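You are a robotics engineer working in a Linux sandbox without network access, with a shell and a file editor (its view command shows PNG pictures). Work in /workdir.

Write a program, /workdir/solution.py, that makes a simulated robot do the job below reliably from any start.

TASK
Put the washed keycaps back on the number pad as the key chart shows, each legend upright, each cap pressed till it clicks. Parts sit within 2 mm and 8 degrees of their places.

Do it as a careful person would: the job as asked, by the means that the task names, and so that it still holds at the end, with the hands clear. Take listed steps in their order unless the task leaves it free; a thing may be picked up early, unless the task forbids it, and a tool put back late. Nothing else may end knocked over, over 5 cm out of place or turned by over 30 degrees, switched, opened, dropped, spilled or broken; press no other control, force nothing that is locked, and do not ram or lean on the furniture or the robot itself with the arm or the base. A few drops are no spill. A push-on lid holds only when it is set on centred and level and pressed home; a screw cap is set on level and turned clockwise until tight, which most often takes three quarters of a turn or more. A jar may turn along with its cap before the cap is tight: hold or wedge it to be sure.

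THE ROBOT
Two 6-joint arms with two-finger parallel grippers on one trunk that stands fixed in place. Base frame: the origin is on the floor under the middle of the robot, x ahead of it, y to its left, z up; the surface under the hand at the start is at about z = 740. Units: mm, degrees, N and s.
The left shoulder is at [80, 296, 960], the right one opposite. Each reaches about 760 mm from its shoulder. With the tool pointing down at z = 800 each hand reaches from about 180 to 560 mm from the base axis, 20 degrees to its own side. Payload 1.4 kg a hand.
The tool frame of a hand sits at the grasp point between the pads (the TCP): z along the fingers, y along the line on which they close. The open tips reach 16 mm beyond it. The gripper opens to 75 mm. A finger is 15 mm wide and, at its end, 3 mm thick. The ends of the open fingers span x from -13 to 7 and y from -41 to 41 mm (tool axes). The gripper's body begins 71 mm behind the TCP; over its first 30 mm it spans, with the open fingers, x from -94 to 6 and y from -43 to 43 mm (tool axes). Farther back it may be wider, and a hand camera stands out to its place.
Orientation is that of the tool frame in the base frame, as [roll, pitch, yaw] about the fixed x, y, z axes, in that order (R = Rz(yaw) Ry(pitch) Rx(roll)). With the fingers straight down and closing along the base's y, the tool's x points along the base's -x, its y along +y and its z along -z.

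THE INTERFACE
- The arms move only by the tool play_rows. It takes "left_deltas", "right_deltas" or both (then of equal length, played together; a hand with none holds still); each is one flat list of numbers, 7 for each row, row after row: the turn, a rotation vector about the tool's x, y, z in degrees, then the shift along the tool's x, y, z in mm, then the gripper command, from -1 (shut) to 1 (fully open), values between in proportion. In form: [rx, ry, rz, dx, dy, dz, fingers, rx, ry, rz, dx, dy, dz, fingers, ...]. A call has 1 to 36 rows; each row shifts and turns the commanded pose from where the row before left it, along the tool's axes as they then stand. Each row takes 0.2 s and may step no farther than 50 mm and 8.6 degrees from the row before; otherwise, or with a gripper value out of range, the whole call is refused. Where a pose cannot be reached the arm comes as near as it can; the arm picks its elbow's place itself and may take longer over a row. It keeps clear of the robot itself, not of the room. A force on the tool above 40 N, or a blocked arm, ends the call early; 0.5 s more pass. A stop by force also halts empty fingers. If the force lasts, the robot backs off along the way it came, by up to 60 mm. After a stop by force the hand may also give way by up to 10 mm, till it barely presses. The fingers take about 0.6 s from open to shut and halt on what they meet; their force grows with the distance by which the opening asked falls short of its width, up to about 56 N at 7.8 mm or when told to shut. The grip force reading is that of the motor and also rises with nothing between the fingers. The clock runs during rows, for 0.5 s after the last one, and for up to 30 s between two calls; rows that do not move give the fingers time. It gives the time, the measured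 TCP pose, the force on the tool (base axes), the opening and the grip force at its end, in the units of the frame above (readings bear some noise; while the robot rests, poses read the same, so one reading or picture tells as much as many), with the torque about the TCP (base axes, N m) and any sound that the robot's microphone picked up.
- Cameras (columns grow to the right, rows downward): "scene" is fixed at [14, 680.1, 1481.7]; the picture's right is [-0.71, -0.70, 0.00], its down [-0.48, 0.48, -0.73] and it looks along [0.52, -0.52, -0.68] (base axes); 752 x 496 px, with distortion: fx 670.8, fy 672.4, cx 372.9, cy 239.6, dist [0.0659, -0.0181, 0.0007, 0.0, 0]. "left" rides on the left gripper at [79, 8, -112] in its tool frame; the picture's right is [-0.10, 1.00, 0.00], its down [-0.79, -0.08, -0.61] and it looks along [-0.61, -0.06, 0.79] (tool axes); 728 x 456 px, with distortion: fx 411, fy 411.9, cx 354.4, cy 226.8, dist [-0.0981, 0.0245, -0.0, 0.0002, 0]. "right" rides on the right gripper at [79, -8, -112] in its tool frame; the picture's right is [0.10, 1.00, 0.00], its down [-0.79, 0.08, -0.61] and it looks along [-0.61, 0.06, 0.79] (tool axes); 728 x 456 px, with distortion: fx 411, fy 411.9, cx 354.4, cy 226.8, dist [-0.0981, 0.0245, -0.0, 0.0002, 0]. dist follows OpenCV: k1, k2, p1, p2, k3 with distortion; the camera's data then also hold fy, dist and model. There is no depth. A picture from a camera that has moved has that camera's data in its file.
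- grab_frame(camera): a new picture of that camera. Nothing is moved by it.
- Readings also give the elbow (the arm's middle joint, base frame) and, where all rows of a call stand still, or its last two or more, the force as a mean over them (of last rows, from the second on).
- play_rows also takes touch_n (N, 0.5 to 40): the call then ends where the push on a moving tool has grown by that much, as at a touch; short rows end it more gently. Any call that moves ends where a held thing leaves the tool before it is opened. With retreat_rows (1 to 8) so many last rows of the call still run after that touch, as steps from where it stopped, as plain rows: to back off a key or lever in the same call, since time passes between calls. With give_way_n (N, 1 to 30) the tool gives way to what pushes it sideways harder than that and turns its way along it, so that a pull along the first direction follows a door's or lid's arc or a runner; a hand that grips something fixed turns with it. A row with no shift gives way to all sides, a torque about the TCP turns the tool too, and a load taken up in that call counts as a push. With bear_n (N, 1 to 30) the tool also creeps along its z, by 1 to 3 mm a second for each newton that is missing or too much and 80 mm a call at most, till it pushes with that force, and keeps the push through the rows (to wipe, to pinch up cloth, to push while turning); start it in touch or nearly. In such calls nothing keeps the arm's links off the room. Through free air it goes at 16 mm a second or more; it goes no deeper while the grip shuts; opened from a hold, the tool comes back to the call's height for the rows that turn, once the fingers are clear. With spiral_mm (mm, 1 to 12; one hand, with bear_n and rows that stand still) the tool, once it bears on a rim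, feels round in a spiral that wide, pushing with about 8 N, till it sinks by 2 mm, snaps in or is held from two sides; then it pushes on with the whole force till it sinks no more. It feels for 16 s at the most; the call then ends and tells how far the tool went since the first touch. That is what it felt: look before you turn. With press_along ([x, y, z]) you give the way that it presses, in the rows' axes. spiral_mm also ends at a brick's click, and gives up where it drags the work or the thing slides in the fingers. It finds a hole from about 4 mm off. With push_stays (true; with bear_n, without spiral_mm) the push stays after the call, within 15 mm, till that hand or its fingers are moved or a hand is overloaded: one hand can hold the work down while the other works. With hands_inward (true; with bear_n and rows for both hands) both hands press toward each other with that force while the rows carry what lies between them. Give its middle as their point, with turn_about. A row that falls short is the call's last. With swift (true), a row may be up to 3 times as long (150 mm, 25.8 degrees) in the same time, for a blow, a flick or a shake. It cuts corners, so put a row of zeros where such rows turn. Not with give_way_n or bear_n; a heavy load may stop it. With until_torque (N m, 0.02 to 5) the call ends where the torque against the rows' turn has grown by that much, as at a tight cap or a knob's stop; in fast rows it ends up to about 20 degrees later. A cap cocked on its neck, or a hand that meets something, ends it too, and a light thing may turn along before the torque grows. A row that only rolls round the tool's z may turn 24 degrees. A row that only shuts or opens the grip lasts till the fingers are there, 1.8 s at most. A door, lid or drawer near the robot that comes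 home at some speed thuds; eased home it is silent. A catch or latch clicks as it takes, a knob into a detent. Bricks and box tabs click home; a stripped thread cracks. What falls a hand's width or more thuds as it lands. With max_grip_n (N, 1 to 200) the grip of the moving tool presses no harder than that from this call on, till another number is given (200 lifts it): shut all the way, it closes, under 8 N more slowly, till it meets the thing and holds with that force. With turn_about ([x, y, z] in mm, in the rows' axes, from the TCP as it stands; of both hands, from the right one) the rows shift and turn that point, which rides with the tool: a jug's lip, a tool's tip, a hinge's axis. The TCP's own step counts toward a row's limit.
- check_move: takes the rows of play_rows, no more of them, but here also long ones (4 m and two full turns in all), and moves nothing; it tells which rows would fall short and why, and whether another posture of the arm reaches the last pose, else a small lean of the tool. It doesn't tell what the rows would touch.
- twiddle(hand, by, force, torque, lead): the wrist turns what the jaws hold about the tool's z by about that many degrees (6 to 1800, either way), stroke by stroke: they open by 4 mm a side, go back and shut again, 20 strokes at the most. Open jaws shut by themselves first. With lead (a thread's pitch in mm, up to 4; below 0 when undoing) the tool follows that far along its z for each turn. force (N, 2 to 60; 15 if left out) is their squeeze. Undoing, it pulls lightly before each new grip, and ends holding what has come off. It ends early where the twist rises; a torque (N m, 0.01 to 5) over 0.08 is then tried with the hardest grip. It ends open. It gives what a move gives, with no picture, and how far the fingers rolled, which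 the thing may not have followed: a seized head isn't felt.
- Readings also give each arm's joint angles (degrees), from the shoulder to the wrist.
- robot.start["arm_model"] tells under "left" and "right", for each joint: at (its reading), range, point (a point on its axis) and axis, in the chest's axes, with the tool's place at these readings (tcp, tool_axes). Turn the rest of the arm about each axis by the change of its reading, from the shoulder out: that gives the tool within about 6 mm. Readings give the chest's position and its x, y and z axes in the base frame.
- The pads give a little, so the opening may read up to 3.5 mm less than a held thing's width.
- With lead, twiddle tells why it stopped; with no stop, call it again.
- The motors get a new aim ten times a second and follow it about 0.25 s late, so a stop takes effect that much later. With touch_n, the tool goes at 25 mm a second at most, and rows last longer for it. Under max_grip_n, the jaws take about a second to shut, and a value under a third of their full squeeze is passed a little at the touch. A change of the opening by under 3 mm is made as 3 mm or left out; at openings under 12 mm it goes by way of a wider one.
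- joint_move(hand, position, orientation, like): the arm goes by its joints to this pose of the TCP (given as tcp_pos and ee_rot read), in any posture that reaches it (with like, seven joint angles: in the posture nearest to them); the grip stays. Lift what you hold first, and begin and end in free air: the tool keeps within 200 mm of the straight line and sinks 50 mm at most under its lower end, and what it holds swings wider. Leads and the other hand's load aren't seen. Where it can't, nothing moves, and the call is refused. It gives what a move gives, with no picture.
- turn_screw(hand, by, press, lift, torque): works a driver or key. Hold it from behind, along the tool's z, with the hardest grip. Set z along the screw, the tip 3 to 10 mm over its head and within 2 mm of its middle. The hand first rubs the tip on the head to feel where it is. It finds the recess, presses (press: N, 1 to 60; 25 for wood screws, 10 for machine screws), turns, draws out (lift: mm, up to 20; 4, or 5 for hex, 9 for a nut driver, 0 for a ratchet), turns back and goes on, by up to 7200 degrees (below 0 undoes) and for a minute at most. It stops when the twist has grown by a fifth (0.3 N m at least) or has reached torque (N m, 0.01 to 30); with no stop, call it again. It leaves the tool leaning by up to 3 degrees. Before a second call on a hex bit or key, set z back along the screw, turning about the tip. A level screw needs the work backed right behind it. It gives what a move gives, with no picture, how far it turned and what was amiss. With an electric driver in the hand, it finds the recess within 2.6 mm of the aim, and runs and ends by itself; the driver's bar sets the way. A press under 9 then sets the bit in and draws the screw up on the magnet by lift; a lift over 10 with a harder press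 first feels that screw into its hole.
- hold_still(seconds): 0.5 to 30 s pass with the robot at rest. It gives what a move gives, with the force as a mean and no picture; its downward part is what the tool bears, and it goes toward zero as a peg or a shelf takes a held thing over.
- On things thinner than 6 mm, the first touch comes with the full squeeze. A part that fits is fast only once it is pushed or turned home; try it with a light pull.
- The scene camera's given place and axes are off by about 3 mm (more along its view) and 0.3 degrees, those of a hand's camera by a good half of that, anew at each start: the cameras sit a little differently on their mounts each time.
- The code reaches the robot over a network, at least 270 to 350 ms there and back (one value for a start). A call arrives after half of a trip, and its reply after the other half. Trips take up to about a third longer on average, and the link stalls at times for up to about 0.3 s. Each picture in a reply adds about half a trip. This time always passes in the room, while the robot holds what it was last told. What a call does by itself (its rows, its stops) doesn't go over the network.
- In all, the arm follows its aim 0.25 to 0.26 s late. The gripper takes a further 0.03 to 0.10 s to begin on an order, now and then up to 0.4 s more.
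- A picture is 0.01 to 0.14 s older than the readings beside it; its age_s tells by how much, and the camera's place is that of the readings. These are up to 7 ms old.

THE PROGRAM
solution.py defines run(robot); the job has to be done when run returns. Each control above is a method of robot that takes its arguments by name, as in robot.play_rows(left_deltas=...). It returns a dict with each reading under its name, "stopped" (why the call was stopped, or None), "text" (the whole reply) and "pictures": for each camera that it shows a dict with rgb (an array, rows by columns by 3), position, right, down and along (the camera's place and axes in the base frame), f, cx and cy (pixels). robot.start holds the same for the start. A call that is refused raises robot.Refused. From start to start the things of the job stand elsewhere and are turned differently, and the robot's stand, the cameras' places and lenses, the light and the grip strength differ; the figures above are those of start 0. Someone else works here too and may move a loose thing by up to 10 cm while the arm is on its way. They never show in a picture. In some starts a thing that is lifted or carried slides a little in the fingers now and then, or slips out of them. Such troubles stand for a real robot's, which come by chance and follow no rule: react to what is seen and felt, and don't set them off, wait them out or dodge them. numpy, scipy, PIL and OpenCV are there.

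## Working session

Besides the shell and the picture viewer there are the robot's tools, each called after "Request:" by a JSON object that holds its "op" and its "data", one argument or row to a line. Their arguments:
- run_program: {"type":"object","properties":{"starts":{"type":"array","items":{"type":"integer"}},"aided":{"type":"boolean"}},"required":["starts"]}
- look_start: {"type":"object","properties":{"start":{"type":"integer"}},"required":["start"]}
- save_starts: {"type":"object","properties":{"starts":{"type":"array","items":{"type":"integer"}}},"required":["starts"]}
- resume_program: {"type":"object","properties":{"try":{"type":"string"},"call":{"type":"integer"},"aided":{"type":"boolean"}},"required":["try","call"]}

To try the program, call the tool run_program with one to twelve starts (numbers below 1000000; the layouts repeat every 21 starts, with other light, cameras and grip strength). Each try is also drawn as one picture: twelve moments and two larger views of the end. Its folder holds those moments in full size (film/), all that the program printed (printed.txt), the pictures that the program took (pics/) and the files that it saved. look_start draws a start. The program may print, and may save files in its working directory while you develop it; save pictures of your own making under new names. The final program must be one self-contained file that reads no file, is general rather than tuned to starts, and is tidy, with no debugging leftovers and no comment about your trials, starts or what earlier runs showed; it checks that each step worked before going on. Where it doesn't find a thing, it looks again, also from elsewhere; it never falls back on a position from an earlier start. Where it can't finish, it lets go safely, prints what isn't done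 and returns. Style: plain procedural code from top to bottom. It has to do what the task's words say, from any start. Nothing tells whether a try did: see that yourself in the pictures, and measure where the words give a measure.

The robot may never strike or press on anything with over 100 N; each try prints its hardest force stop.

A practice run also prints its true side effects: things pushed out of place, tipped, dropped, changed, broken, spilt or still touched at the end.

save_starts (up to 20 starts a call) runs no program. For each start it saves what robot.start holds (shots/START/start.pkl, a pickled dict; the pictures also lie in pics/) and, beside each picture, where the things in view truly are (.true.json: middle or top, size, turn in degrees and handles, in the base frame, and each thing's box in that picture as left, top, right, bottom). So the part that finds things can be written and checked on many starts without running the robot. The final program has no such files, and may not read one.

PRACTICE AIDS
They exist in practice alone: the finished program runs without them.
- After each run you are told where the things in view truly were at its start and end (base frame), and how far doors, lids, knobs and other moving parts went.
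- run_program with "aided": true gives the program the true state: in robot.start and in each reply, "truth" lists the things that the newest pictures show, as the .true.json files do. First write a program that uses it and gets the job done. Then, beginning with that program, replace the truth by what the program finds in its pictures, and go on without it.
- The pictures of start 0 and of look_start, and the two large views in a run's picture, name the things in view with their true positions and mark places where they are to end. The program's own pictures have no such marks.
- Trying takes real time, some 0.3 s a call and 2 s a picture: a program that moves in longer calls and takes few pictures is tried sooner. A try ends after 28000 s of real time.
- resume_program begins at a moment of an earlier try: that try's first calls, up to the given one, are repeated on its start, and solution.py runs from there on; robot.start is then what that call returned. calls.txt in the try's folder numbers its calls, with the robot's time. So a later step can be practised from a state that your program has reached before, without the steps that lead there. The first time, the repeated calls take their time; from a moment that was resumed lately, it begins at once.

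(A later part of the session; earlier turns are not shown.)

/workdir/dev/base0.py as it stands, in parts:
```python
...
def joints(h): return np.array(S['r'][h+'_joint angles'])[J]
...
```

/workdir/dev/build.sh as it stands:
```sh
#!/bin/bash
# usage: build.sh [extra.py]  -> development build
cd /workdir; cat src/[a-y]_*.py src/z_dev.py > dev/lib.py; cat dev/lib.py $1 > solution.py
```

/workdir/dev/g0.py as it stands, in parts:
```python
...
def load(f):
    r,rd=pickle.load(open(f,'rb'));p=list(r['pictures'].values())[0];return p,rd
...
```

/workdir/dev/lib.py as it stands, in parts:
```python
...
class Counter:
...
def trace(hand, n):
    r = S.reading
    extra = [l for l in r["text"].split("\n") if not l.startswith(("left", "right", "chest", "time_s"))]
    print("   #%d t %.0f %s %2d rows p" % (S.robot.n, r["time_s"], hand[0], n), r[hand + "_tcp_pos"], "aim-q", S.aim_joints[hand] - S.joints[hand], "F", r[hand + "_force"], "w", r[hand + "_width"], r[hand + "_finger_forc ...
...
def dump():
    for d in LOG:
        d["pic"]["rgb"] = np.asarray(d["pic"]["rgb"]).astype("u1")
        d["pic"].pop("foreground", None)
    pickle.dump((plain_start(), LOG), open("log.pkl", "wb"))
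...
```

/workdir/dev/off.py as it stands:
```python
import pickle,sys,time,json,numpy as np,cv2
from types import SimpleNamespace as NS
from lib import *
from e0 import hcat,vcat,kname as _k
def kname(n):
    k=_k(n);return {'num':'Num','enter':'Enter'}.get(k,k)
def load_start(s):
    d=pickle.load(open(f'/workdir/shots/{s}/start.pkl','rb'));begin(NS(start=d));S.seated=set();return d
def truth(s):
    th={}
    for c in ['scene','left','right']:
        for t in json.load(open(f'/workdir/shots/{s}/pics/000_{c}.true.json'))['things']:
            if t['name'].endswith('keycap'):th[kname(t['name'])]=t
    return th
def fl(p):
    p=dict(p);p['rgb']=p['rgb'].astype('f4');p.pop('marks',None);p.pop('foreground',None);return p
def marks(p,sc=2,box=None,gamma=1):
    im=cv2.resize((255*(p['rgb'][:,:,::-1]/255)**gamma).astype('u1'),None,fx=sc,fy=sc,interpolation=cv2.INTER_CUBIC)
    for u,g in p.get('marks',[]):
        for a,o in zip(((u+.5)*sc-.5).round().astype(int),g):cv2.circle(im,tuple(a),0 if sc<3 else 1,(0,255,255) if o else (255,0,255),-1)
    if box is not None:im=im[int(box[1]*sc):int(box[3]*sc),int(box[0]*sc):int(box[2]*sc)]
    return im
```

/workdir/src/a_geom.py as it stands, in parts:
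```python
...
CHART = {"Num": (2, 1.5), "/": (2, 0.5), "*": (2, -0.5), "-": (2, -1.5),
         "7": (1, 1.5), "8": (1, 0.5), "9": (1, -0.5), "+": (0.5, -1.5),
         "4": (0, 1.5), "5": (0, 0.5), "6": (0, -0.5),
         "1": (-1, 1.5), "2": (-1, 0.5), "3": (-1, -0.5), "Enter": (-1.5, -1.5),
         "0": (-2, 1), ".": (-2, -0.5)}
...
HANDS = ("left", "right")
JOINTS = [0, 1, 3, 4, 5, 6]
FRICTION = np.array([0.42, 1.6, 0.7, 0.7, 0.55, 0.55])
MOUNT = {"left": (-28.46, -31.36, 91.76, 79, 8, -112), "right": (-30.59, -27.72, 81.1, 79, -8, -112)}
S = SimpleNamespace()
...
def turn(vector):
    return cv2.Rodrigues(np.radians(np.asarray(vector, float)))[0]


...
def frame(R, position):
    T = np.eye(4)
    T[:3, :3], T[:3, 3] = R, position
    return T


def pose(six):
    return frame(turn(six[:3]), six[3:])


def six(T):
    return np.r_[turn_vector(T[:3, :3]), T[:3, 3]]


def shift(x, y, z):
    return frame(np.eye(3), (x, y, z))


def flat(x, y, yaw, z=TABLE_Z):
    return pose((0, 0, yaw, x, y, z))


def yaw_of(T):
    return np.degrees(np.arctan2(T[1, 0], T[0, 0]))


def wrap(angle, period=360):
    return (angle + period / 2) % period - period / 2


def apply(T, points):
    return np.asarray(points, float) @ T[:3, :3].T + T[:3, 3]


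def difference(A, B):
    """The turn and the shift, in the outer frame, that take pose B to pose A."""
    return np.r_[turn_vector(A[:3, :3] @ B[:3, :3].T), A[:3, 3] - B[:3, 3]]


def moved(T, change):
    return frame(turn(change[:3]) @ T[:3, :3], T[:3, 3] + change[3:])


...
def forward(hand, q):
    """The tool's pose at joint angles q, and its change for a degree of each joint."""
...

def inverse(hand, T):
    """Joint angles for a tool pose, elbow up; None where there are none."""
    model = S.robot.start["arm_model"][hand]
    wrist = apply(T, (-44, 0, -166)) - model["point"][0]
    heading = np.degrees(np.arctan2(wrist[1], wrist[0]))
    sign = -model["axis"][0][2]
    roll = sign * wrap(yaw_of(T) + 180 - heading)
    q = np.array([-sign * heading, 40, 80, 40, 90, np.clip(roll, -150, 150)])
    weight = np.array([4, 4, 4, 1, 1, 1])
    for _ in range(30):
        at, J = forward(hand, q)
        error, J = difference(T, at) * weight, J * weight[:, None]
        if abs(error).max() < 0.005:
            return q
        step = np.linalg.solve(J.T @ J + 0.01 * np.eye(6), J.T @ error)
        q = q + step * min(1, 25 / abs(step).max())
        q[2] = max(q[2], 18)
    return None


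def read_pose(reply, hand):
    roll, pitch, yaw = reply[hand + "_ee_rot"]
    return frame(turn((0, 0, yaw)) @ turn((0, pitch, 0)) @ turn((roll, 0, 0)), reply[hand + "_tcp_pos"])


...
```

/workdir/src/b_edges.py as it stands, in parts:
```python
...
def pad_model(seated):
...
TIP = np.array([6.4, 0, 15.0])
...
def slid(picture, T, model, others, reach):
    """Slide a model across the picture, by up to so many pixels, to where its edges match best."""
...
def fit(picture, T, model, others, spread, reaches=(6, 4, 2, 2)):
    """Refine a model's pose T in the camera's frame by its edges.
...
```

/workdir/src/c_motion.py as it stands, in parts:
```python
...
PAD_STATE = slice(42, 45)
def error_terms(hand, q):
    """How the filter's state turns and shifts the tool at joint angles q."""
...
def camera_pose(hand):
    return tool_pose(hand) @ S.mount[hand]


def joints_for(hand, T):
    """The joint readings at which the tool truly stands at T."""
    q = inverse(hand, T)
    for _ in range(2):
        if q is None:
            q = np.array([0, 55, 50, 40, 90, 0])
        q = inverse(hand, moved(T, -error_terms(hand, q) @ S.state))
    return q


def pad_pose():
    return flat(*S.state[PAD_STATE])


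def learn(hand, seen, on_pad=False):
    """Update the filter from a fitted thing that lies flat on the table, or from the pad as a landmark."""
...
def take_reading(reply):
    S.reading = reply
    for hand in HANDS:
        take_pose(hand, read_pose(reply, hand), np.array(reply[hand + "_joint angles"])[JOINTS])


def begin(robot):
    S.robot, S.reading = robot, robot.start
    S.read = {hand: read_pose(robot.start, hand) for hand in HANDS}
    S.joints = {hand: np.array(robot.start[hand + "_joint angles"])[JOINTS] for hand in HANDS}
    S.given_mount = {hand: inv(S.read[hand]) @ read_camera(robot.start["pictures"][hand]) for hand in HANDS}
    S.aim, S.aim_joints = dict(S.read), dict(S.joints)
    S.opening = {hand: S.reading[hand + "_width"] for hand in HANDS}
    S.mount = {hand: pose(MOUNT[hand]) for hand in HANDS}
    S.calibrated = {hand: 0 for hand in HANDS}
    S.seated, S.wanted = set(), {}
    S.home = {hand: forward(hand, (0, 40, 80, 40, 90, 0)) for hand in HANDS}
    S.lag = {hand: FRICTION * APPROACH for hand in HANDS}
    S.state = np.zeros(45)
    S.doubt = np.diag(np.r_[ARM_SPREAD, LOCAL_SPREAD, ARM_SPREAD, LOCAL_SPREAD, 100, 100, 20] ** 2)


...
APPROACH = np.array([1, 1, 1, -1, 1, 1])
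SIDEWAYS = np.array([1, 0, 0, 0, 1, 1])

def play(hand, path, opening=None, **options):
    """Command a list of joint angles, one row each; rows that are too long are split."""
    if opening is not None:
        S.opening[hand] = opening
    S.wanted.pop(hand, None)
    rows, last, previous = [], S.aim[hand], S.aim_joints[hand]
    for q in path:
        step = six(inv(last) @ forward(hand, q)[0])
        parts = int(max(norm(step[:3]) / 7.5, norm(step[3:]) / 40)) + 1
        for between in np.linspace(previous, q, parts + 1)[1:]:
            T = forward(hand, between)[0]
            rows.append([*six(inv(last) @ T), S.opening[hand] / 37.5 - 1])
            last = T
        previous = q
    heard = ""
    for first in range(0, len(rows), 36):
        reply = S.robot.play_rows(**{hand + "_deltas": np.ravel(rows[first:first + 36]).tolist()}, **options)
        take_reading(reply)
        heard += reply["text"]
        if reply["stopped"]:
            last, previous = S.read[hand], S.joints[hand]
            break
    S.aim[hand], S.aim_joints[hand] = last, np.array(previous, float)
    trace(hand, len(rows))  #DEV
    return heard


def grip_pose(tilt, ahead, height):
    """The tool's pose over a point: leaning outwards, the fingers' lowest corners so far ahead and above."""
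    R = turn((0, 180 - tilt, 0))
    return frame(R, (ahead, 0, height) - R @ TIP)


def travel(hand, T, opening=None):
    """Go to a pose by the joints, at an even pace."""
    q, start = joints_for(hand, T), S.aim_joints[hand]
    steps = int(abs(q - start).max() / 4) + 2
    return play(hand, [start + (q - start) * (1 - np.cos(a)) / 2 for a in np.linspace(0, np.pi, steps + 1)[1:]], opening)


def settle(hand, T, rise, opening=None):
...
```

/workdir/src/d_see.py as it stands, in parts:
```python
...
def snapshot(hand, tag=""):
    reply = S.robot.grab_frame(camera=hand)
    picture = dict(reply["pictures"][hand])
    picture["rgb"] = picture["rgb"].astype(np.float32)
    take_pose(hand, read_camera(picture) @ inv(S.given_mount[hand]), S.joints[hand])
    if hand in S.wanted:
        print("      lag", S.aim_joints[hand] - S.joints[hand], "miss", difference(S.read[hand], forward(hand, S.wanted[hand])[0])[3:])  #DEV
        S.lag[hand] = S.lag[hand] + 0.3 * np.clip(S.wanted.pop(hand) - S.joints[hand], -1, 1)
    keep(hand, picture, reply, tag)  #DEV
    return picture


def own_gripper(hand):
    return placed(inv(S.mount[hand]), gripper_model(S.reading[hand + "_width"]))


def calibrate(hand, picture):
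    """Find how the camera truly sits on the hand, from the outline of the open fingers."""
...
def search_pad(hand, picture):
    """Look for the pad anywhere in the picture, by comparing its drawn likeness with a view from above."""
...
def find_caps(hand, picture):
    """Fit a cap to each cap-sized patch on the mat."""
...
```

```bash
cd /workdir && grep -v '^   #' runs/013_start0/printed.txt | cut -c1-200
```

```text
pad 0.89 1097 [-0.97 -0.28  0.35  4.29  1.06  7.12]
cap 0.94 [ 0.    0.    1.05 -0.23  2.46  0.  ] z 742.2 740.3
      lag [ 0.33  1.2   0.37 -0.81  0.36  0.34] miss [-3.84 -0.67 -5.13]
cap 0.98 [ 0.    0.    1.5  -2.46 -2.04  0.  ] z 739.4 739.8
      lag [ 0.38  1.15  0.3  -0.32  0.42  0.39] miss [-1.44 -0.02 -3.5 ]
cap 0.89 [ 0.    0.   -2.6  -0.08 -0.32  0.  ] z 739.3 739.8
tip [-1.61 -0.05  4.75]
held 0.92 45 [-3.3  -0.32  3.41  0.23 -0.28  1.17] tip [-1.81  0.14  3.6 ]
held 0.87 41 [-1.38 -1.09 -1.9   0.5  -0.2  -0.22] tip [-2.25  0.17  3.86]
pad 0.88 886 [-0.27 -0.02 -0.14 -1.07 -2.38 -0.54]
      lag [0.19 1.49 0.03 0.06 0.42 0.29] miss [-0.59 -1.49 -0.7 ]
pad 0.81 850 [-0.09 -0.   -0.06 -1.17 -0.49 -1.71]
checkpoint 18
      lag [ 0.19  1.64  0.01 -0.1   0.52  0.33] miss [-0.86 -1.13  0.39]
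RES 0 0 [-0.1  -0.91 -1.38  7.33] [-0.05 -0.67 -0.46 -1.67] [-4.1, 2.3, 9.0]      TRUTH [('three', [504.0, 140.0, 768.0], -88.0, 1, [762.0, 775.0])]
held 0.82 37 [-0.54 -0.2  -0.52  0.17  0.22 -0.14] tip [-2.4  -0.11  4.01]
      lag [ 0.14  1.25  0.44 -0.74  0.4   0.34] miss [-1.44 -0.52 -1.4 ]
RES -1 0 [-0.14 -2.39 -0.39  5.1 ] [-0.05 -0.67 -0.51 -1.68] [-3.1, 1.7, 9.7]      TRUTH [('three', [504.0, 140.0, 768.0], -88.0, 1, [762.0, 775.0])]
held 0.83 38 [-0.68 -0.32 -0.74  0.13  0.17 -0.1 ] tip [-2.35 -0.07  3.98]
      lag [0.14 1.25 0.01 0.06 0.43 0.37] miss [-0.67 -0.58 -2.14]
RES -2 0 [-0.11 -2.35 -0.97  3.78] [ 0.06 -0.68 -0.51 -1.68] [-2.1, 1.7, 9.2]      TRUTH [('three', [504.0, 140.0, 768.0], -88.0, 1, [762.0, 775.0])]
held 0.86 43 [-1.08 -0.48 -1.32  0.06  0.11 -0.03] tip [-2.28 -0.07  3.92]
      lag [ 0.13  1.4   0.09 -0.1   0.35  0.32] miss [-0.07 -0.43 -0.07]
RES -3 0 [ 0.02 -2.99 -0.52  6.38] [ 0.1  -0.66 -0.52 -1.73] [-0.2, -0.2, 9.7]      TRUTH [('three', [503.0, 140.0, 768.0], -88.0, 1, [762.0, 775.0])]
held 0.80 36 [-0.7  -0.47 -0.89  0.06  0.12 -0.04] tip [-2.28 -0.03  3.92]
      lag [0.16 1.36 0.   0.18 0.42 0.42] miss [ 0.35 -0.35 -0.46]
RES -4 0 [-0.05 -3.33 -0.07  5.85] [ 0.16 -0.79 -0.39 -2.81] [-1.7, 1.3, 7.8]      TRUTH [('three', [503.0, 140.0, 767.0], -88.0, 1, [761.0, 773.0])]
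held 0.85 44 [-1.09 -0.96 -0.32  0.09  0.23 -0.07] tip [-2.27 -0.15  3.98]
      lag [ 0.19  1.25 -0.7  -0.4   0.91  0.5 ] miss [-6.91  1.56 -5.52]
RES 1 0 [ 1.15 -0.87 -0.37  0.46] [ 1.15 -0.88 -0.36 -2.72] [-3.8, 2.1, 10.2]      TRUTH [('three', [498.0, 142.0, 767.0], -89.0, 1, [761.0, 773.0])]
held 0.78 38 [-0.98 -1.75 -0.81  0.02  0.21 -0.06] tip [-2.14 -0.14  3.99]
      lag [ 0.17  0.39  0.3  -1.4   0.83  0.51] miss [-4.89  1.22 -6.82]
RES 2 0 [ 1.34 -0.91 -0.33 -0.71] [ 1.34 -0.89 -0.3  -2.7 ] [-1.8, 0.7, 11.0]      TRUTH [('three', [496.0, 143.0, 767.0], -91.0, 0, [761.0, 773.0])]
held 0.77 44 [-1.09 -1.54 -0.44 -0.1   0.28 -0.01] tip [-2.04 -0.2   3.93]
      lag [ 0.09 -0.03  0.43 -1.48  0.81  0.09] miss [-4.47  0.27 -7.49]
RES 3 0 [ 0.92 -0.98 -0.37 -1.81] [ 1.04 -0.96 -0.37 -2.5 ] [-1.1, -0.2, 10.4]      TRUTH [('three', [496.0, 144.0, 767.0], -91.0, 1, [761.0, 773.0])]
held 0.80 39 [-0.85 -1.76 -0.18 -0.06  0.27 -0.18] tip [-2.06 -0.17  4.1 ]
      lag [ 0.1   0.07  0.43 -1.98  1.25 -0.  ] miss [-5.22 -0.25 -5.41]
RES 4 0 [ 0.46 -0.97 -0.42  0.34] [ 0.46 -0.98 -0.39 -2.26] [-0.5, -0.5, 9.4]      TRUTH [('three', [496.0, 144.0, 767.0], -91.0, 0, [761.0, 773.0])]
held 0.76 37 [-0.6  -1.48  0.23 -0.02  0.26 -0.43] tip [-2.12 -0.12  4.35]
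      lag [ 0.12 -0.59  0.93 -1.99  1.19  0.35] miss [-2.56 -0.04 -6.45]
RES 0 1 [ 1.05 -1.   -0.4  -0.83] [ 1.05 -0.92 -0.37 -2.27] [-0.9, -0.1, 10.6]      TRUTH [('three', [494.0, 145.0, 767.0], -92.0, 0, [761.0, 773.0])]
held 0.76 37 [-0.64 -1.3   0.33 -0.03  0.3  -0.45] tip [-2.12 -0.16  4.36]
      lag [-0.03 -0.6   0.79 -2.07  0.96  0.19] miss [-3.22 -0.14 -5.57]
RES 0 2 [ 1.9  -1.   -0.31  0.02] [ 1.91 -0.93 -0.31 -1.93] [0.5, -1.5, 9.2]      TRUTH [('three', [492.0, 148.0, 767.0], -93.0, 1, [761.0, 773.0])]
held 0.85 46 [-0.83 -0.92 -1.   -0.3   0.19 -0.67] tip [-1.88 -0.11  4.57]
      lag [-0.03  0.04 -0.1   0.1  -0.16 -0.01] miss [ 0.72 -0.36  6.93]
RES 0 3 [ 0.92  1.98  2.49 12.87] [0.9  7.28 0.78 6.82] [0.5, 0.4, 3.3]      TRUTH [('three', [492.0, 148.0, 768.0], -94.0, 0, [761.0, 774.0])]
held 0.65 34 [-0.77  0.2  -0.73 -0.3   0.22 -0.9 ] tip [-1.96 -0.14  4.76]
      lag [ 0.34  0.96  0.64 -0.52  0.53  0.45] miss [7.26 0.75 7.14]
RES 0 -1 [ 1.35  9.98 -0.73 13.59] [ 1.53 13.85 -1.33 -0.73] [1.1, 1.2, 4.7]      TRUTH [('three', [492.0, 148.0, 767.0], -94.0, 0, [761.0, 773.0])]
held 0.62 25 [ 2.66  1.14 -1.77  0.73  2.49  1.66] tip [-2.95 -2.31  2.25]
      lag [ 0.39  1.25  0.75 -0.88  0.58  0.34] miss [5.67 0.49 7.41]
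RES 0 -2 [ 1.36  8.25 -3.09 14.32] [ 1.38  8.56 -3.24  5.78] [-1.0, 1.1, 9.2]      TRUTH [('three', [492.0, 148.0, 767.0], -94.0, 1, [761.0, 773.0])]
held 0.40 19 [-4.53  0.24 -6.87 -1.89  1.24 -0.01] tip [-0.22 -1.4   3.78]
      lag [ 0.29  1.29  0.52 -0.64  0.49  0.48] miss [3.43 0.09 4.7 ]
RES 0 -3 [ 0.68  5.17 -4.   10.87] [ 0.88  8.76 -4.03  5.82] [-1.8, 1.1, 10.1]      TRUTH [('three', [492.0, 148.0, 767.0], -94.0, 1, [761.0, 773.0])]
held 0.41 19 [-1.41 -0.52 -4.68 -1.92  1.73  0.02] tip [-0.16 -1.68  3.81]
```

```bash
cd /workdir && cat > dev/a6.py <<'E'
from off import *
names=set()
for s in range(20):
    th=truth(s);o=[]
    for c in ['scene','left','right']:
        for t in json.load(open(f'/workdir/shots/{s}/pics/000_{c}.true.json'))['things']:names.add(t['name'] if 'keycap' not in t['name'] and 'stem' not in t['name'] else '')
    for k,t in th.items():
        x,y=t['centre'][:2];b=300 if y>0 else -300;r=np.hypot(x-60,y-b);hd=np.degrees(np.arctan2(y-b,x-60))
        o.append((round(r),k,int(x),int(y),round(wrap(t['yaw']-hd,90))))
    o.sort(reverse=True);print(s,len(th),set(CHART)-set(th),[a for a in o if a[0]>585],'near',o[-1][:4])
print(names)
E
python3 dev/a6.py | tr -d "'"
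```

```text
0 16 {.} [(603, 4, 642, 459, -37)] near (295, 1, 352, 258)
1 16 {.} [(592, 5, 639, -176, -7)] near (306, *, 357, 375)
2 16 {/} [(601, 6, 596, -28, 41), (601, +, 658, -239, 19)] near (303, 1, 361, 334)
3 16 {.} [(654, 6, 713, 331, -3), (605, +, 612, -52, -8)] near (261, *, 298, 193)
4 16 {.} [(628, Num, 687, 328, 28), (610, Enter, 668, 255, 38)] near (273, /, 331, 266)
5 16 {.} [(598, 0, 608, -61, 37)] near (274, *, 312, 193)
6 16 {.} [(621, 1, 611, -14, 13), (613, 6, 625, 62, -38)] near (291, *, 351, 299)
7 16 {7} [(612, 5, 594, 2, -35)] near (261, 8, 307, 217)
8 16 {.} [(634, 0, 622, -6, -37)] near (305, 4, 365, 313)
9 16 {.} [(644, -, 632, 4, 25)] near (295, +, 338, -201)
10 16 {.} [(595, 4, 653, 254, -17)] near (299, 9, 340, 196)
11 16 {.} [(642, 2, 701, 334, 4)] near (300, 9, 354, 242)
12 16 {.} [(644, 1, 642, 24, 18), (599, 7, 651, -200, 36)] near (326, 2, 374, 214)
13 16 {.} [] near (281, Num, 341, 299)
14 16 {.} [(674, 1, 722, 426, -28), (609, 2, 632, 90, -21), (593, /, 650, 358, -14), (588, +, 568, 4, 5)] near (275, 8, 334, 277)
15 16 {.} [(724, /, 783, 333, 1), (622, 8, 678, 372, -16), (589, 0, 586, -36, -8)] near (242, Num, 300, 334)
16 16 {.} [] near (286, 8, 344, 265)
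17 16 {.} [(663, 6, 722, 267, -6), (600, 9, 607, -53, 15)] near (217, /, 276, 277)
18 16 {.} [(649, /, 707, 246, -28)] near (383, Num, 440, 252)
19 16 {.} [(624, 6, 634, 54, 39)] near (356, +, 324, 61)
{}
```

```bash
cd /workdir && python3 - <<'E'
s=open('src/a_geom.py').read()
s=s.replace('FRICTION = np.array([0.42, 1.6, 0.7, 0.7, 0.55, 0.55])','FRICTION = np.array([0.38, 1.4, 0.55, 0.55, 0.45, 0.45])')
open('src/a_geom.py','w').write(s)
s=open('src/c_motion.py').read()
s=s.replace('''    S.lag = {hand: FRICTION * APPROACH for hand in HANDS}
''','''    S.friction = {hand: FRICTION.copy() for hand in HANDS}
    S.side = {hand: np.zeros(6) for hand in HANDS}
    S.goal = dict(S.joints)
''')
a=s.index('def play(')
s=s[:a]+'''def play(hand, path, opening=None, **options):
    """Lead the joints through a list of angles, a row each, with their friction made up for.

    An entry may also be a new opening of the fingers. Gives what was heard."""
    S.wanted.pop(hand, None)
    if opening is not None:
        S.opening[hand] = opening
    rows = []
    for q in path:
        if np.ndim(q) == 0:
            S.opening[hand], q = q, S.goal[hand]
        S.side[hand] = np.clip(S.side[hand] + (q - S.goal[hand]) / 0.1, -1, 1)
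        aim = q + S.side[hand] * S.friction[hand]
        step = six(inv(S.aim[hand]) @ forward(hand, aim)[0])
        parts = int(max(norm(step[:3]) / 7.5, norm(step[3:]) / 40)) + 1
        for between in np.linspace(S.aim_joints[hand], aim, parts + 1)[1:]:
            T = forward(hand, between)[0]
            rows.append([*six(inv(S.aim[hand]) @ T), S.opening[hand] / 37.5 - 1])
            S.aim[hand] = T
        S.goal[hand], S.aim_joints[hand] = np.array(q, float), aim
    heard = ""
    for first in range(0, len(rows), 36):
        take_reading(S.robot.play_rows(**{hand + "_deltas": np.ravel(rows[first:first + 36]).tolist()}, **options))
        heard += " ".join(line for line in S.reading["text"].splitlines() if line.startswith("heard"))
        if S.reading["stopped"]:
            S.aim[hand], S.aim_joints[hand], S.goal[hand] = S.read[hand], S.joints[hand], S.joints[hand]
            S.side[hand] = np.zeros(6)
            break
    trace(hand, len(rows))  #DEV
    return heard


def grip_pose(tilt, ahead, height):
    """The tool's pose over a point: leaning outwards, the fingers' lowest corners so far ahead and above."""
    R = turn((0, 180 - tilt, 0))
    return frame(R, (ahead, 0, height) - R @ TIP)


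def eased(start, end, count):
    return [start + (end - start) * (1 - np.cos(a)) / 2 for a in np.linspace(0, np.pi, count + 1)[1:]]


def travel(hand, T, opening=None):
    """Go to a pose by the joints, at an even pace."""
    q, start = joints_for(hand, T), S.goal[hand]
    return play(hand, eased(start, q, int((abs(q - start) / (4, 4, 5, 5, 6, 7)).max()) + 2), opening)


def descent(hand, T, rise):
    """A way down on to a pose that leaves each joint on the same side of its friction."""
    q, top = joints_for(hand, T), joints_for(hand, shift(0, 0, rise) @ T)
    top = np.where(SIDEWAYS, q, top)
    back = top - 0.5 * SIDEWAYS
    return [back, back, top] + [top + (q - top) * part for part in (0.3, 0.55, 0.75, 0.9, 1, 1)]


def settle(hand, T, rise, opening=None):
    path = descent(hand, T, rise)
    play(hand, path, opening)
    S.wanted[hand] = path[-1]


'''
open('src/c_motion.py','w').write(s)
s=open('src/d_see.py').read()
s=s.replace('''        S.lag[hand] = S.lag[hand] + 0.3 * np.clip(S.wanted.pop(hand) - S.joints[hand], -1, 1)''','''        short = np.clip((S.wanted.pop(hand) - S.joints[hand]) * APPROACH, -0.5, 0.5)
        S.friction[hand] = np.clip(S.friction[hand] + 0.3 * short, 0.3 * FRICTION, 2 * FRICTION)''')
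open('src/d_see.py','w').write(s)
E
cat > dev/x3.py <<'E'
def polar(h,heading,r):
    b=S.robot.start['arm_model'][h]['point'][0]
    return flat(b[0],b[1],heading)@shift(r,0,0)
def main(robot):
    begin(Counter(robot))
    for h in HANDS:
        p=dict(robot.start['pictures'][h]);p['rgb']=p['rgb'].astype('f4');calibrate(h,p)
    park=lambda h:travel(h,polar(h,40 if h=='left' else -40,270)@grip_pose(0,0,230))
    park('right');found=False
    for h,views in(('left',[(-30,420,-5),(-30,510,10),(-5,510,10),(20,510,10),(25,420,-5),(-3,420,-5),(10,280,-15),(-35,280,-15)]),('right',[(5,280,-15),(40,280,-15),(32,420,-5),(30,510,10),(5,510,10),(5,420,-5)])):
        for hd,r,tilt in views:
            travel(h,polar(h,hd,r)@grip_pose(tilt,0,115));p=snapshot(h,'survey');t=time.time()
            if not found:
                s=search_pad(h,p);T=camera_pose(h)@s.T;print('search',s.share,s.count)
                if s.share>.6 and s.count>200:S.state[PAD_STATE]=T[0,3],T[1,3],yaw_of(T);learn(h,s,True);found=True
            else:
                m=pad_model(S.seated);o=[own_gripper(h)];T=inv(camera_pose(h))@pad_pose();s=fit(p,slid(p,T,m,o,24),m,o,(3,3,3,8,8,8))
                print('pad %.2f %d'%(s.share,s.count),difference(camera_pose(h)@s.T,pad_pose()))
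                if s.share>.6 and s.count>150:learn(h,s,True)
            cs=find_caps(h,p)
            print([(c.kind,round(c.share,2),round((camera_pose(h)@c.T)[2,3])) for c in cs])
            for c in cs:
                if c.share>.8:learn(h,c)
        # closer looks
        b=S.robot.start['arm_model'][h]['point'][0]
        for x,y in S.close:
            if (y>0)!=(h=='left'):continue
            r=np.hypot(x-b[0],y-b[1]);hd=np.degrees(np.arctan2(y-b[1],x-b[0]))
            if r>600:continue
            travel(h,polar(h,hd,r-20)@grip_pose(np.interp(r,[400,600],[-12,22]),0,60));snapshot(h,'close')
        travel(h,polar(h,0,400)@grip_pose(0,0,150))
        park(h)
def run(robot):
    S.close=sorted([t['centre'][:2] for t in robot.start['truth'] if 'keycap' in t['name']],key=lambda c:np.arctan2(c[1]-300*np.sign(c[1]),c[0]-60))
    try:main(robot)
    finally:dump()
E
dev/build.sh dev/x3.py
```

```text
(no output)
```

Request:
{"op": "run_program", "data": {
  "starts": [15,14,3],
  "aided": true
}}

```text
start 15: the program crashed; ended at 11 s after 3 calls; force stops 0; side effects: none; picture: runs/014_start15/film.png
truly, at the start (base frame, mm): num lock keycap middle [300.0, 334.0, 746.0], turned -111.0 degrees; slash keycap middle [783.0, 333.0, 746.0], turned 94.0 degrees; star keycap middle [550.0, 269.0, 746.0], turned 32.0 degrees; minus keycap middle [467.0, -102.0, 746.0], turned 19.0 degrees; digit seven keycap middle [464.0, 270.0, 746.0], turned 61.0 degrees; digit eight keycap middle [678.0, 372.0, 746.0], turned -9.0 degrees; digit nine keycap middle [463.0, -44.0, 746.0], turned -16.0 degrees; plus keycap middle [300.0, 27.0, 746.0], turned 12.0 degrees; digit four keycap middle [378.0, 255.0, 746.0], turned -68.0 degrees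; digit five keycap middle [367.0, 91.0, 746.0], turned 26.0 degrees; digit six keycap middle [359.0, 305.0, 746.0], turned 163.0 degrees; digit one keycap middle [423.0, -35.0, 746.0], turned 58.0 degrees; digit two keycap middle [337.0, 154.0, 746.0], turned -27.0 degrees; digit three keycap middle [520.0, -42.0, 746.0], turned 122.0 degrees; enter keycap middle [512.0, 462.0, 746.0], turned 159.0 degrees; digit zero keycap middle [586.0, -36.0, 746.0], turned -71.0 degrees
truly, at the end (base frame, mm): num lock keycap middle [300.0, 334.0, 746.0], turned -111.0 degrees; star keycap middle [550.0, 269.0, 746.0], turned 32.0 degrees; minus keycap middle [467.0, -102.0, 746.0], turned 19.0 degrees; digit seven keycap middle [464.0, 270.0, 746.0], turned 61.0 degrees; digit eight keycap middle [678.0, 372.0, 746.0], turned -9.0 degrees; digit nine keycap middle [463.0, -44.0, 746.0], turned -16.0 degrees; plus keycap middle [300.0, 27.0, 746.0], turned 12.0 degrees; digit four keycap middle [378.0, 255.0, 746.0], turned -68.0 degrees; digit five keycap middle [367.0, 91.0, 746.0], turned 26.0 degrees; digit six keycap middle [359.0, 305.0, 746.0], turned 163.0 degrees; digit one keycap middle [423.0, -35.0, 746.0], turned 58.0 degrees; digit two keycap middle [337.0, 154.0, 746.0], turned -27.0 degrees; digit three keycap middle [520.0, -42.0, 746.0], turned 122.0 degrees; enter keycap middle [512.0, 462.0, 746.0], turned 159.0 degrees; digit zero keycap middle [586.0, -36.0, 746.0], turned -71.0 degrees; decimal point keycap middle [563.0, -109.0, 746.0], turned -100.0 degrees
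   #1 t 5 r 20 rows p [271.7, -478.2, 986.3] aim-q [-0.45 -1.29  0.75  0.44 -0.74 -0.62] F [4.6, -3.8, 1.5] w 74.9 0.0 
   #2 t 10 l 24 rows p [424.8, 86.5, 868.6] aim-q [ 0.3   1.11 -0.56 -0.55  0.24  0.57] F [-10.5, 6.7, -1.7] w 74.9 0.0 
search 0.7842809364548495 469
[('1', np.float64(0.84), 740), ('1', np.float64(0.9), 740), ('1', np.float64(0.44), 742)]
Traceback (most recent call last):
  File "solution.py", line 712, in run
    try:main(robot)
        ~~~~^^^^^^^
  File "solution.py", line 689, in main
    travel(h,polar(h,hd,r)@grip_pose(tilt,0,115));p=snapshot(h,'survey');t=time.time()
    ~~~~~~^^^^^^^^^^^^^^^^^^^^^^^^^^^^^^^^^^^^^^^
  File "solution.py", line 484, in travel
    return play(hand, eased(start, q, int((abs(q - start) / (4, 4, 5, 5, 6, 7)).max()) + 2), opening)
                                               ~~^~~~~~~
TypeError: unsupported operand type(s) for -: 'NoneType' and 'float'

start 14: the program crashed; ended at 12 s after 3 calls; force stops 0; side effects: none; picture: runs/014_start14/film.png
truly, at the start (base frame, mm): num lock keycap middle [507.0, 236.0, 746.0], turned 80.0 degrees; slash keycap middle [650.0, 358.0, 746.0], turned 82.0 degrees; star keycap middle [381.0, 191.0, 746.0], turned 101.0 degrees; minus keycap middle [481.0, -131.0, 746.0], turned -155.0 degrees; digit seven keycap middle [620.0, 140.0, 746.0], turned 172.0 degrees; digit eight keycap middle [334.0, 277.0, 746.0], turned -40.0 degrees; digit nine keycap middle [458.0, 239.0, 746.0], turned -103.0 degrees; plus keycap middle [568.0, 4.0, 746.0], turned 65.0 degrees; digit four keycap middle [327.0, 121.0, 746.0], turned 64.0 degrees; digit five keycap middle [428.0, 149.0, 746.0], turned -66.0 degrees; digit six keycap middle [517.0, 444.0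, 746.0], turned 75.0 degrees; digit one keycap middle [722.0, 426.0, 746.0], turned -17.0 degrees; digit two keycap middle [632.0, 90.0, 746.0], turned 139.0 degrees; digit three keycap middle [364.0, 236.0, 746.0], turned -17.0 degrees; enter keycap middle [517.0, 318.0, 746.0], turned 65.0 degrees; digit zero keycap middle [466.0, 54.0, 746.0], turned 132.0 degrees
truly, at the end (base frame, mm): num lock keycap middle [507.0, 236.0, 746.0], turned 80.0 degrees; star keycap middle [381.0, 191.0, 746.0], turned 101.0 degrees; minus keycap middle [481.0, -131.0, 746.0], turned -155.0 degrees; digit seven keycap middle [620.0, 140.0, 746.0], turned 172.0 degrees; digit eight keycap middle [334.0, 277.0, 746.0], turned -40.0 degrees; digit nine keycap middle [458.0, 239.0, 746.0], turned -103.0 degrees; plus keycap middle [568.0, 4.0, 746.0], turned 65.0 degrees; digit four keycap middle [327.0, 121.0, 746.0], turned 64.0 degrees; digit five keycap middle [428.0, 149.0, 746.0], turned -66.0 degrees; digit six keycap middle [517.0, 444.0, 746.0], turned 75.0 degrees; digit one keycap middle [722.0, 426.0, 746.0], turned -17.0 degrees; digit two keycap middle [632.0, 90.0, 746.0], turned 139.0 degrees; digit three keycap middle [364.0, 236.0, 746.0], turned -17.0 degrees; enter keycap middle [517.0, 318.0, 746.0], turned 65.0 degrees; digit zero keycap middle [466.0, 54.0, 746.0], turned 132.0 degrees; decimal point keycap middle [569.0, -162.0, 746.0], turned -24.0 degrees
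   #1 t 5 r 23 rows p [271.8, -477.1, 986.0] aim-q [-0.52 -1.24  0.61  0.44 -0.55 -0.59] F [4.9, -2.0, 0.6] w 74.9 0.0 
   #2 t 12 l 26 rows p [426.8, 85.3, 867.9] aim-q [ 0.31  1.79 -1.73  0.94  0.25  0.48] F [-11.1, 6.7, -1.8] w 74.9 0.0 
search 0.9397741530740276 749
[('1', np.float64(0.95), 741), ('-', np.float64(0.85), 740), ('0', np.float64(0.96), 740), ('+', np.float64(0.64), 740)]
Traceback (most recent call last):
  File "solution.py", line 712, in run
    try:main(robot)
        ~~~~^^^^^^^
  File "solution.py", line 689, in main
    travel(h,polar(h,hd,r)@grip_pose(tilt,0,115));p=snapshot(h,'survey');t=time.time()
    ~~~~~~^^^^^^^^^^^^^^^^^^^^^^^^^^^^^^^^^^^^^^^
  File "solution.py", line 484, in travel
    return play(hand, eased(start, q, int((abs(q - start) / (4, 4, 5, 5, 6, 7)).max()) + 2), opening)
                                               ~~^~~~~~~
TypeError: unsupported operand type(s) for -: 'NoneType' and 'float'

start 3: the program crashed; ended at 16 s after 7 calls; force stops 0; side effects: none; picture: runs/014_start3/film.png
truly, at the start (base frame, mm): num lock keycap middle [429.0, 182.0, 746.0], turned -167.0 degrees; slash keycap middle [435.0, 132.0, 746.0], turned -103.0 degrees; star keycap middle [298.0, 193.0, 746.0], turned 87.0 degrees; minus keycap middle [413.0, -57.0, 746.0], turned 49.0 degrees; digit seven keycap middle [579.0, -160.0, 746.0], turned -26.0 degrees; digit eight keycap middle [391.0, 293.0, 746.0], turned -167.0 degrees; digit nine keycap middle [388.0, 112.0, 746.0], turned -131.0 degrees; plus keycap middle [612.0, -52.0, 746.0], turned -164.0 degrees; digit four keycap middle [581.0, 267.0, 746.0], turned 112.0 degrees; digit five keycap middle [323.0, -33.0, 746.0], turned -84.0 degrees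; digit six keycap middle [713.0, 331.0, 746.0], turned -90.0 degrees; digit one keycap middle [544.0, 307.0, 746.0], turned -90.0 degrees; digit two keycap middle [565.0, -72.0, 746.0], turned -18.0 degrees; digit three keycap middle [561.0, 195.0, 746.0], turned 53.0 degrees; enter keycap middle [477.0, 269.0, 746.0], turned -22.0 degrees; digit zero keycap middle [355.0, -139.0, 746.0], turned 115.0 degrees
truly, at the end (base frame, mm): num lock keycap middle [429.0, 182.0, 746.0], turned -167.0 degrees; slash keycap middle [435.0, 132.0, 746.0], turned -103.0 degrees; star keycap middle [298.0, 193.0, 746.0], turned 87.0 degrees; minus keycap middle [413.0, -57.0, 746.0], turned 49.0 degrees; digit seven keycap middle [579.0, -160.0, 746.0], turned -26.0 degrees; digit eight keycap middle [391.0, 293.0, 746.0], turned -167.0 degrees; digit nine keycap middle [388.0, 112.0, 746.0], turned -131.0 degrees; plus keycap middle [612.0, -52.0, 746.0], turned -164.0 degrees; digit four keycap middle [581.0, 267.0, 746.0], turned 112.0 degrees; digit five keycap middle [323.0, -33.0, 746.0], turned -84.0 degrees; digit six keycap middle [713.0, 331.0, 746.0], turned -90.0 degrees; digit one keycap middle [544.0, 307.0, 746.0], turned -90.0 degrees; digit two keycap middle [565.0, -72.0, 746.0], turned -18.0 degrees; digit three keycap middle [561.0, 195.0, 746.0], turned 53.0 degrees; enter keycap middle [477.0, 269.0, 746.0], turned -22.0 degrees; digit zero keycap middle [355.0, -139.0, 746.0], turned 115.0 degrees
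   #1 t 5 r 22 rows p [269.9, -481.1, 987.8] aim-q [-0.14 -0.86  0.67 -0.41 -0.45 -0.41] F [4.6, -3.5, 2.2] w 74.9 0.1 
   #2 t 9 l 12 rows p [431.4, 85.9, 868.2] aim-q [-0.3   0.84  0.21  0.25  0.48 -0.77] F [-10.3, 4.4, -1.3] w 74.9 0.0 
search 0.8473177441540578 616
[('-', np.float64(0.59), 741), ('Enter', np.float64(1.0), 740), ('1', np.float64(0.73), 738), ('-', np.float64(0.64), 741), ('1', np.float64(0.84), 740), ('1', np.float64(0.97), 741), ('1', np.float64(0.97), 740), ('0', np.float64(0.96), 740), ('-', np.float64(1.0), 739)]
   #4 t 12 l  4 rows p [501.4, 45.7, 867.4] aim-q [-0.26  2.12 -2.62 -0.01 -0.52 -0.53] F [-11.6, 5.4, -0.6] w 74.9 0.1 
pad 0.86 931 [-0.37 -0.22 -0.02  4.73 -2.79  4.01]
[('-', np.float64(0.89), 738), ('1', np.float64(0.71), 740), ('1', np.float64(0.72), 739), ('+', np.float64(0.84), 740)]
   #6 t 15 l 10 rows p [573.9, 258.8, 872.1] aim-q [ 0.15  0.84 -0.03  0.42 -0.38  0.01] F [1.7, -0.7, 1.2] w 74.9 0.1 
pad 0.68 283 [ 3.5   0.44 -0.67 -1.95 16.19 13.44]
[('1', np.float64(0.85), 731), ('1', np.float64(0.87), 731)]
Traceback (most recent call last):
  File "solution.py", line 712, in run
    try:main(robot)
        ~~~~^^^^^^^
  File "solution.py", line 689, in main
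    travel(h,polar(h,hd,r)@grip_pose(tilt,0,115));p=snapshot(h,'survey');t=time.time()
    ~~~~~~^^^^^^^^^^^^^^^^^^^^^^^^^^^^^^^^^^^^^^^
  File "solution.py", line 484, in travel
    return play(hand, eased(start, q, int((abs(q - start) / (4, 4, 5, 5, 6, 7)).max()) + 2), opening)
                                               ~~^~~~~~~
TypeError: unsupported operand type(s) for -: 'NoneType' and 'float'
```

```bash
cd /workdir; grep -v '^   #' runs/014_start15/printed.txt | cut -c1-220 | sed 's/np.float64//g' | head -30
```

```text
search 0.7842809364548495 469
[('1', (0.84), 740), ('1', (0.9), 740), ('1', (0.44), 742)]
Traceback (most recent call last):
  File "solution.py", line 712, in run
    try:main(robot)
        ~~~~^^^^^^^
  File "solution.py", line 689, in main
    travel(h,polar(h,hd,r)@grip_pose(tilt,0,115));p=snapshot(h,'survey');t=time.time()
    ~~~~~~^^^^^^^^^^^^^^^^^^^^^^^^^^^^^^^^^^^^^^^
  File "solution.py", line 484, in travel
    return play(hand, eased(start, q, int((abs(q - start) / (4, 4, 5, 5, 6, 7)).max()) + 2), opening)
                                               ~~^~~~~~~
TypeError: unsupported operand type(s) for -: 'NoneType' and 'float'
```

```bash
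cd /workdir && cat > dev/t7.py <<'E'
from off import *
load_start(3)
for h in HANDS:
    m=S.robot.start['arm_model'][h];print(h,m['at'],m['range'],np.array(m['axis']))
    for q in([0,0,90,90,90,0],[10,0,90,90,90,0],[0,0,90,90,100,0],[0,0,90,90,90,10]):print(q,six(forward(h,q)[0]@inv(pose((0,180,0,0,0,0)))))
    P=np.array(m['point']);print(norm(P[3]-P[1]),norm(P[4]-P[3]),norm((P[1]-P[0])[:2]))
E
python3 dev/t7.py
```

```text
left [30.83, 14.91, 0.0, 92.63, 72.35, 89.33, 30.01] [[-148.0, 173.0], [-88.0, 118.0], [0.0, 0.0], [2.0, 175.0], [-88.0, 88.0], [2.0, 178.0], [-118.0, 118.0]] [[ 0.    0.   -1.  ]
 [ 0.51  0.86  0.  ]
 [ 0.    0.    0.  ]
 [ 0.51  0.86  0.  ]
 [ 0.51  0.86  0.  ]
 [ 0.86 -0.51  0.  ]
 [ 0.    0.01  1.  ]]
[0, 0, 90, 90, 90, 0] [  -0.     -0.01   -0.    280.96  299.93 1043.7 ]
[10, 0, 90, 90, 90, 0] [  -0.     -0.01  -10.    277.59  261.56 1043.7 ]
[0, 0, 90, 90, 100, 0] [  10.     -0.01   -0.    280.96  328.81 1046.23]
[0, 0, 90, 90, 90, 10] [  -0.     -0.01   10.    281.64  292.28 1043.7 ]
263.98094628211334 252.22166837922552 20.048191938426775
right [41.62, 11.61, 0.0, 84.53, 83.95, 89.37, 40.67] [[-148.0, 173.0], [-88.0, 118.0], [0.0, 0.0], [2.0, 175.0], [-88.0, 88.0], [2.0, 178.0], [-118.0, 118.0]] [[ 0.    0.    1.  ]
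 [-0.66  0.75  0.  ]
 [ 0.    0.    0.  ]
 [-0.66  0.75  0.  ]
 [-0.66  0.75  0.  ]
 [-0.75 -0.66  0.  ]
 [-0.01  0.01 -1.  ]]
[0, 0, 90, 90, 90, 0] [   0.      0.     -0.    281.02 -300.01 1043.68]
[10, 0, 90, 90, 90, 0] [   0.      0.01   10.    277.67 -261.63 1043.68]
[0, 0, 90, 90, 100, 0] [ -10.      0.01   -0.    281.02 -328.89 1046.22]
[0, 0, 90, 90, 90, 10] [   0.      0.01  -10.    281.69 -292.37 1043.68]
264.01532152509634 252.196689113874 19.97248106770915
```

```bash
cd /workdir && python3 - <<'E'
s=open('src/a_geom.py').read()
a=s.index('def inverse(');b=s.index('def read_pose')
s=s[:a]+'''def arm_base(hand):
    return np.add(S.robot.start["chest position"], S.robot.start["arm_model"][hand]["point"][0]) * (1, 1, 0)


def inverse(hand, T):
    """Joint angles for a tool pose, elbow up. Beyond its reach the arm points at the pose."""
    mirror = 1 if hand == "left" else -1
    wrist = apply(T, WRIST) - arm_base(hand)
    heading = np.degrees(np.arctan2(wrist[1], wrist[0]))
    M = turn((0, 0, -heading)) @ T[:3, :3] * (-1, 1, -1)
    pitch, side, roll = np.arctan2(M[0, 2], M[2, 2]), -np.arcsin(M[1, 2]), np.arctan2(M[1, 0], M[1, 1])
    out = norm(wrist[:2]) + WRIST_LINK * np.sin(pitch) - SHOULDER_OUT
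    up = wrist[2] + WRIST_LINK * np.cos(pitch) - S.robot.start["chest position"][2]
    bend = np.arccos(np.clip((out ** 2 + up ** 2 - UPPER_ARM ** 2 - FOREARM ** 2) / (2 * UPPER_ARM * FOREARM), -1, 1))
    lean = np.arctan2(out, up) - np.arctan2(FOREARM * np.sin(bend), UPPER_ARM + FOREARM * np.cos(bend))
    lean, bend, pitch, side, roll = np.degrees([lean, bend, pitch, side, roll])
    bend += STRAIGHT_ELBOW
    return np.array([-mirror * heading, lean, bend, 180 + pitch - lean - bend, 90 + mirror * side, mirror * roll])


'''+s[b:]
s=s.replace('''MOUNT =''','''SHOULDER_OUT, UPPER_ARM, FOREARM, WRIST_LINK, WRIST, STRAIGHT_ELBOW = 20, 264, 252.2, 74, (-44, 0, -166), 13.76
MOUNT =''')
open('src/a_geom.py','w').write(s)
s=open('src/c_motion.py').read()
a=s.index('    for _ in range(2):\n        if q is None');b=s.index('def pad_pose')
s=s[:a]+'''    for _ in range(2):
        q = inverse(hand, moved(T, -error_terms(hand, q) @ S.state))
    return q


'''+s[b:]
open('src/c_motion.py','w').write(s)
s=open('src/z_dev.py').read()
s+='''import builtins
OUT = None
def print(*a, **k):
    global OUT
    if not hasattr(getattr(S, "robot", None), "n"):
        return builtins.print(*a, **k)
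    OUT = OUT or open("out.txt", "w")
    k.pop("flush", None)
    builtins.print(*a, **k, file=OUT, flush=True)
np.set_printoptions(legacy="1.25")
'''
open('src/z_dev.py','w').write(s)
E
dev/build.sh; cat > dev/t7.py <<'E'
from off import *
rng=np.random.default_rng(0)
for s in(3,7):
  load_start(s)
  for h in HANDS:
    E=[]
    for _ in range(200):
        q=rng.uniform([-60,0,30,-60,50,-110],[60,80,130,80,130,110]);T=forward(h,q)[0]
        if abs(q[1:4].sum()-180)>70:continue
        E.append(difference(forward(h,inverse(h,T))[0],T))
    print(np.mean(E,0),np.std(E,0))
t=time.time();[joints_for(h,T) for _ in range(100)];print((time.time()-t)*10,'ms')
for r,tilt in((280,-15),(400,-5),(480,12),(500,16),(540,25)):print(r,tilt,inverse('left',flat(60+r,300,0)@grip_pose(tilt,0,115)))
E
python3 dev/t7.py
```

```text
[-0.   -0.   -0.    0.08 -0.02 -0.2 ] [0.   0.   0.   0.14 0.15 0.06]
[ 0.    0.   -0.    0.06 -0.03 -0.26] [0.   0.   0.   0.15 0.15 0.06]
[-0.    0.   -0.    0.07 -0.05 -0.27] [0.   0.   0.   0.14 0.13 0.06]
[ 0.    0.01  0.    0.03  0.06 -0.31] [0.01 0.   0.   0.17 0.16 0.07]
0.4307246208190918 ms
280 -15 [-0.   32.29 93.58 69.13 90.   -0.  ]
400 -5 [-0.   49.77 59.87 75.36 90.   -0.  ]
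480 12 [-0.   50.73 55.81 61.47 90.   -0.  ]
500 16 [-0.   51.36 54.87 57.77 90.   -0.  ]
540 25 [-0.   51.39 56.3  47.3  90.   -0.  ]
```

```bash
cd /workdir && sed -i 's/(-44, 0, -166), 13.76/(-44, 0, -166.25), 13.76/' src/a_geom.py && sed -i 's/510,10/485,14/g; s/420,-5/400,-5/g; s/\[400,600\],\[-12,22\]/[350,600],[-12,32]/; s/s.share>.6 and s.count>150/s.share>.75 and s.count>250/' dev/x3.py && dev/build.sh dev/x3.py
```

```text
(no output)
```

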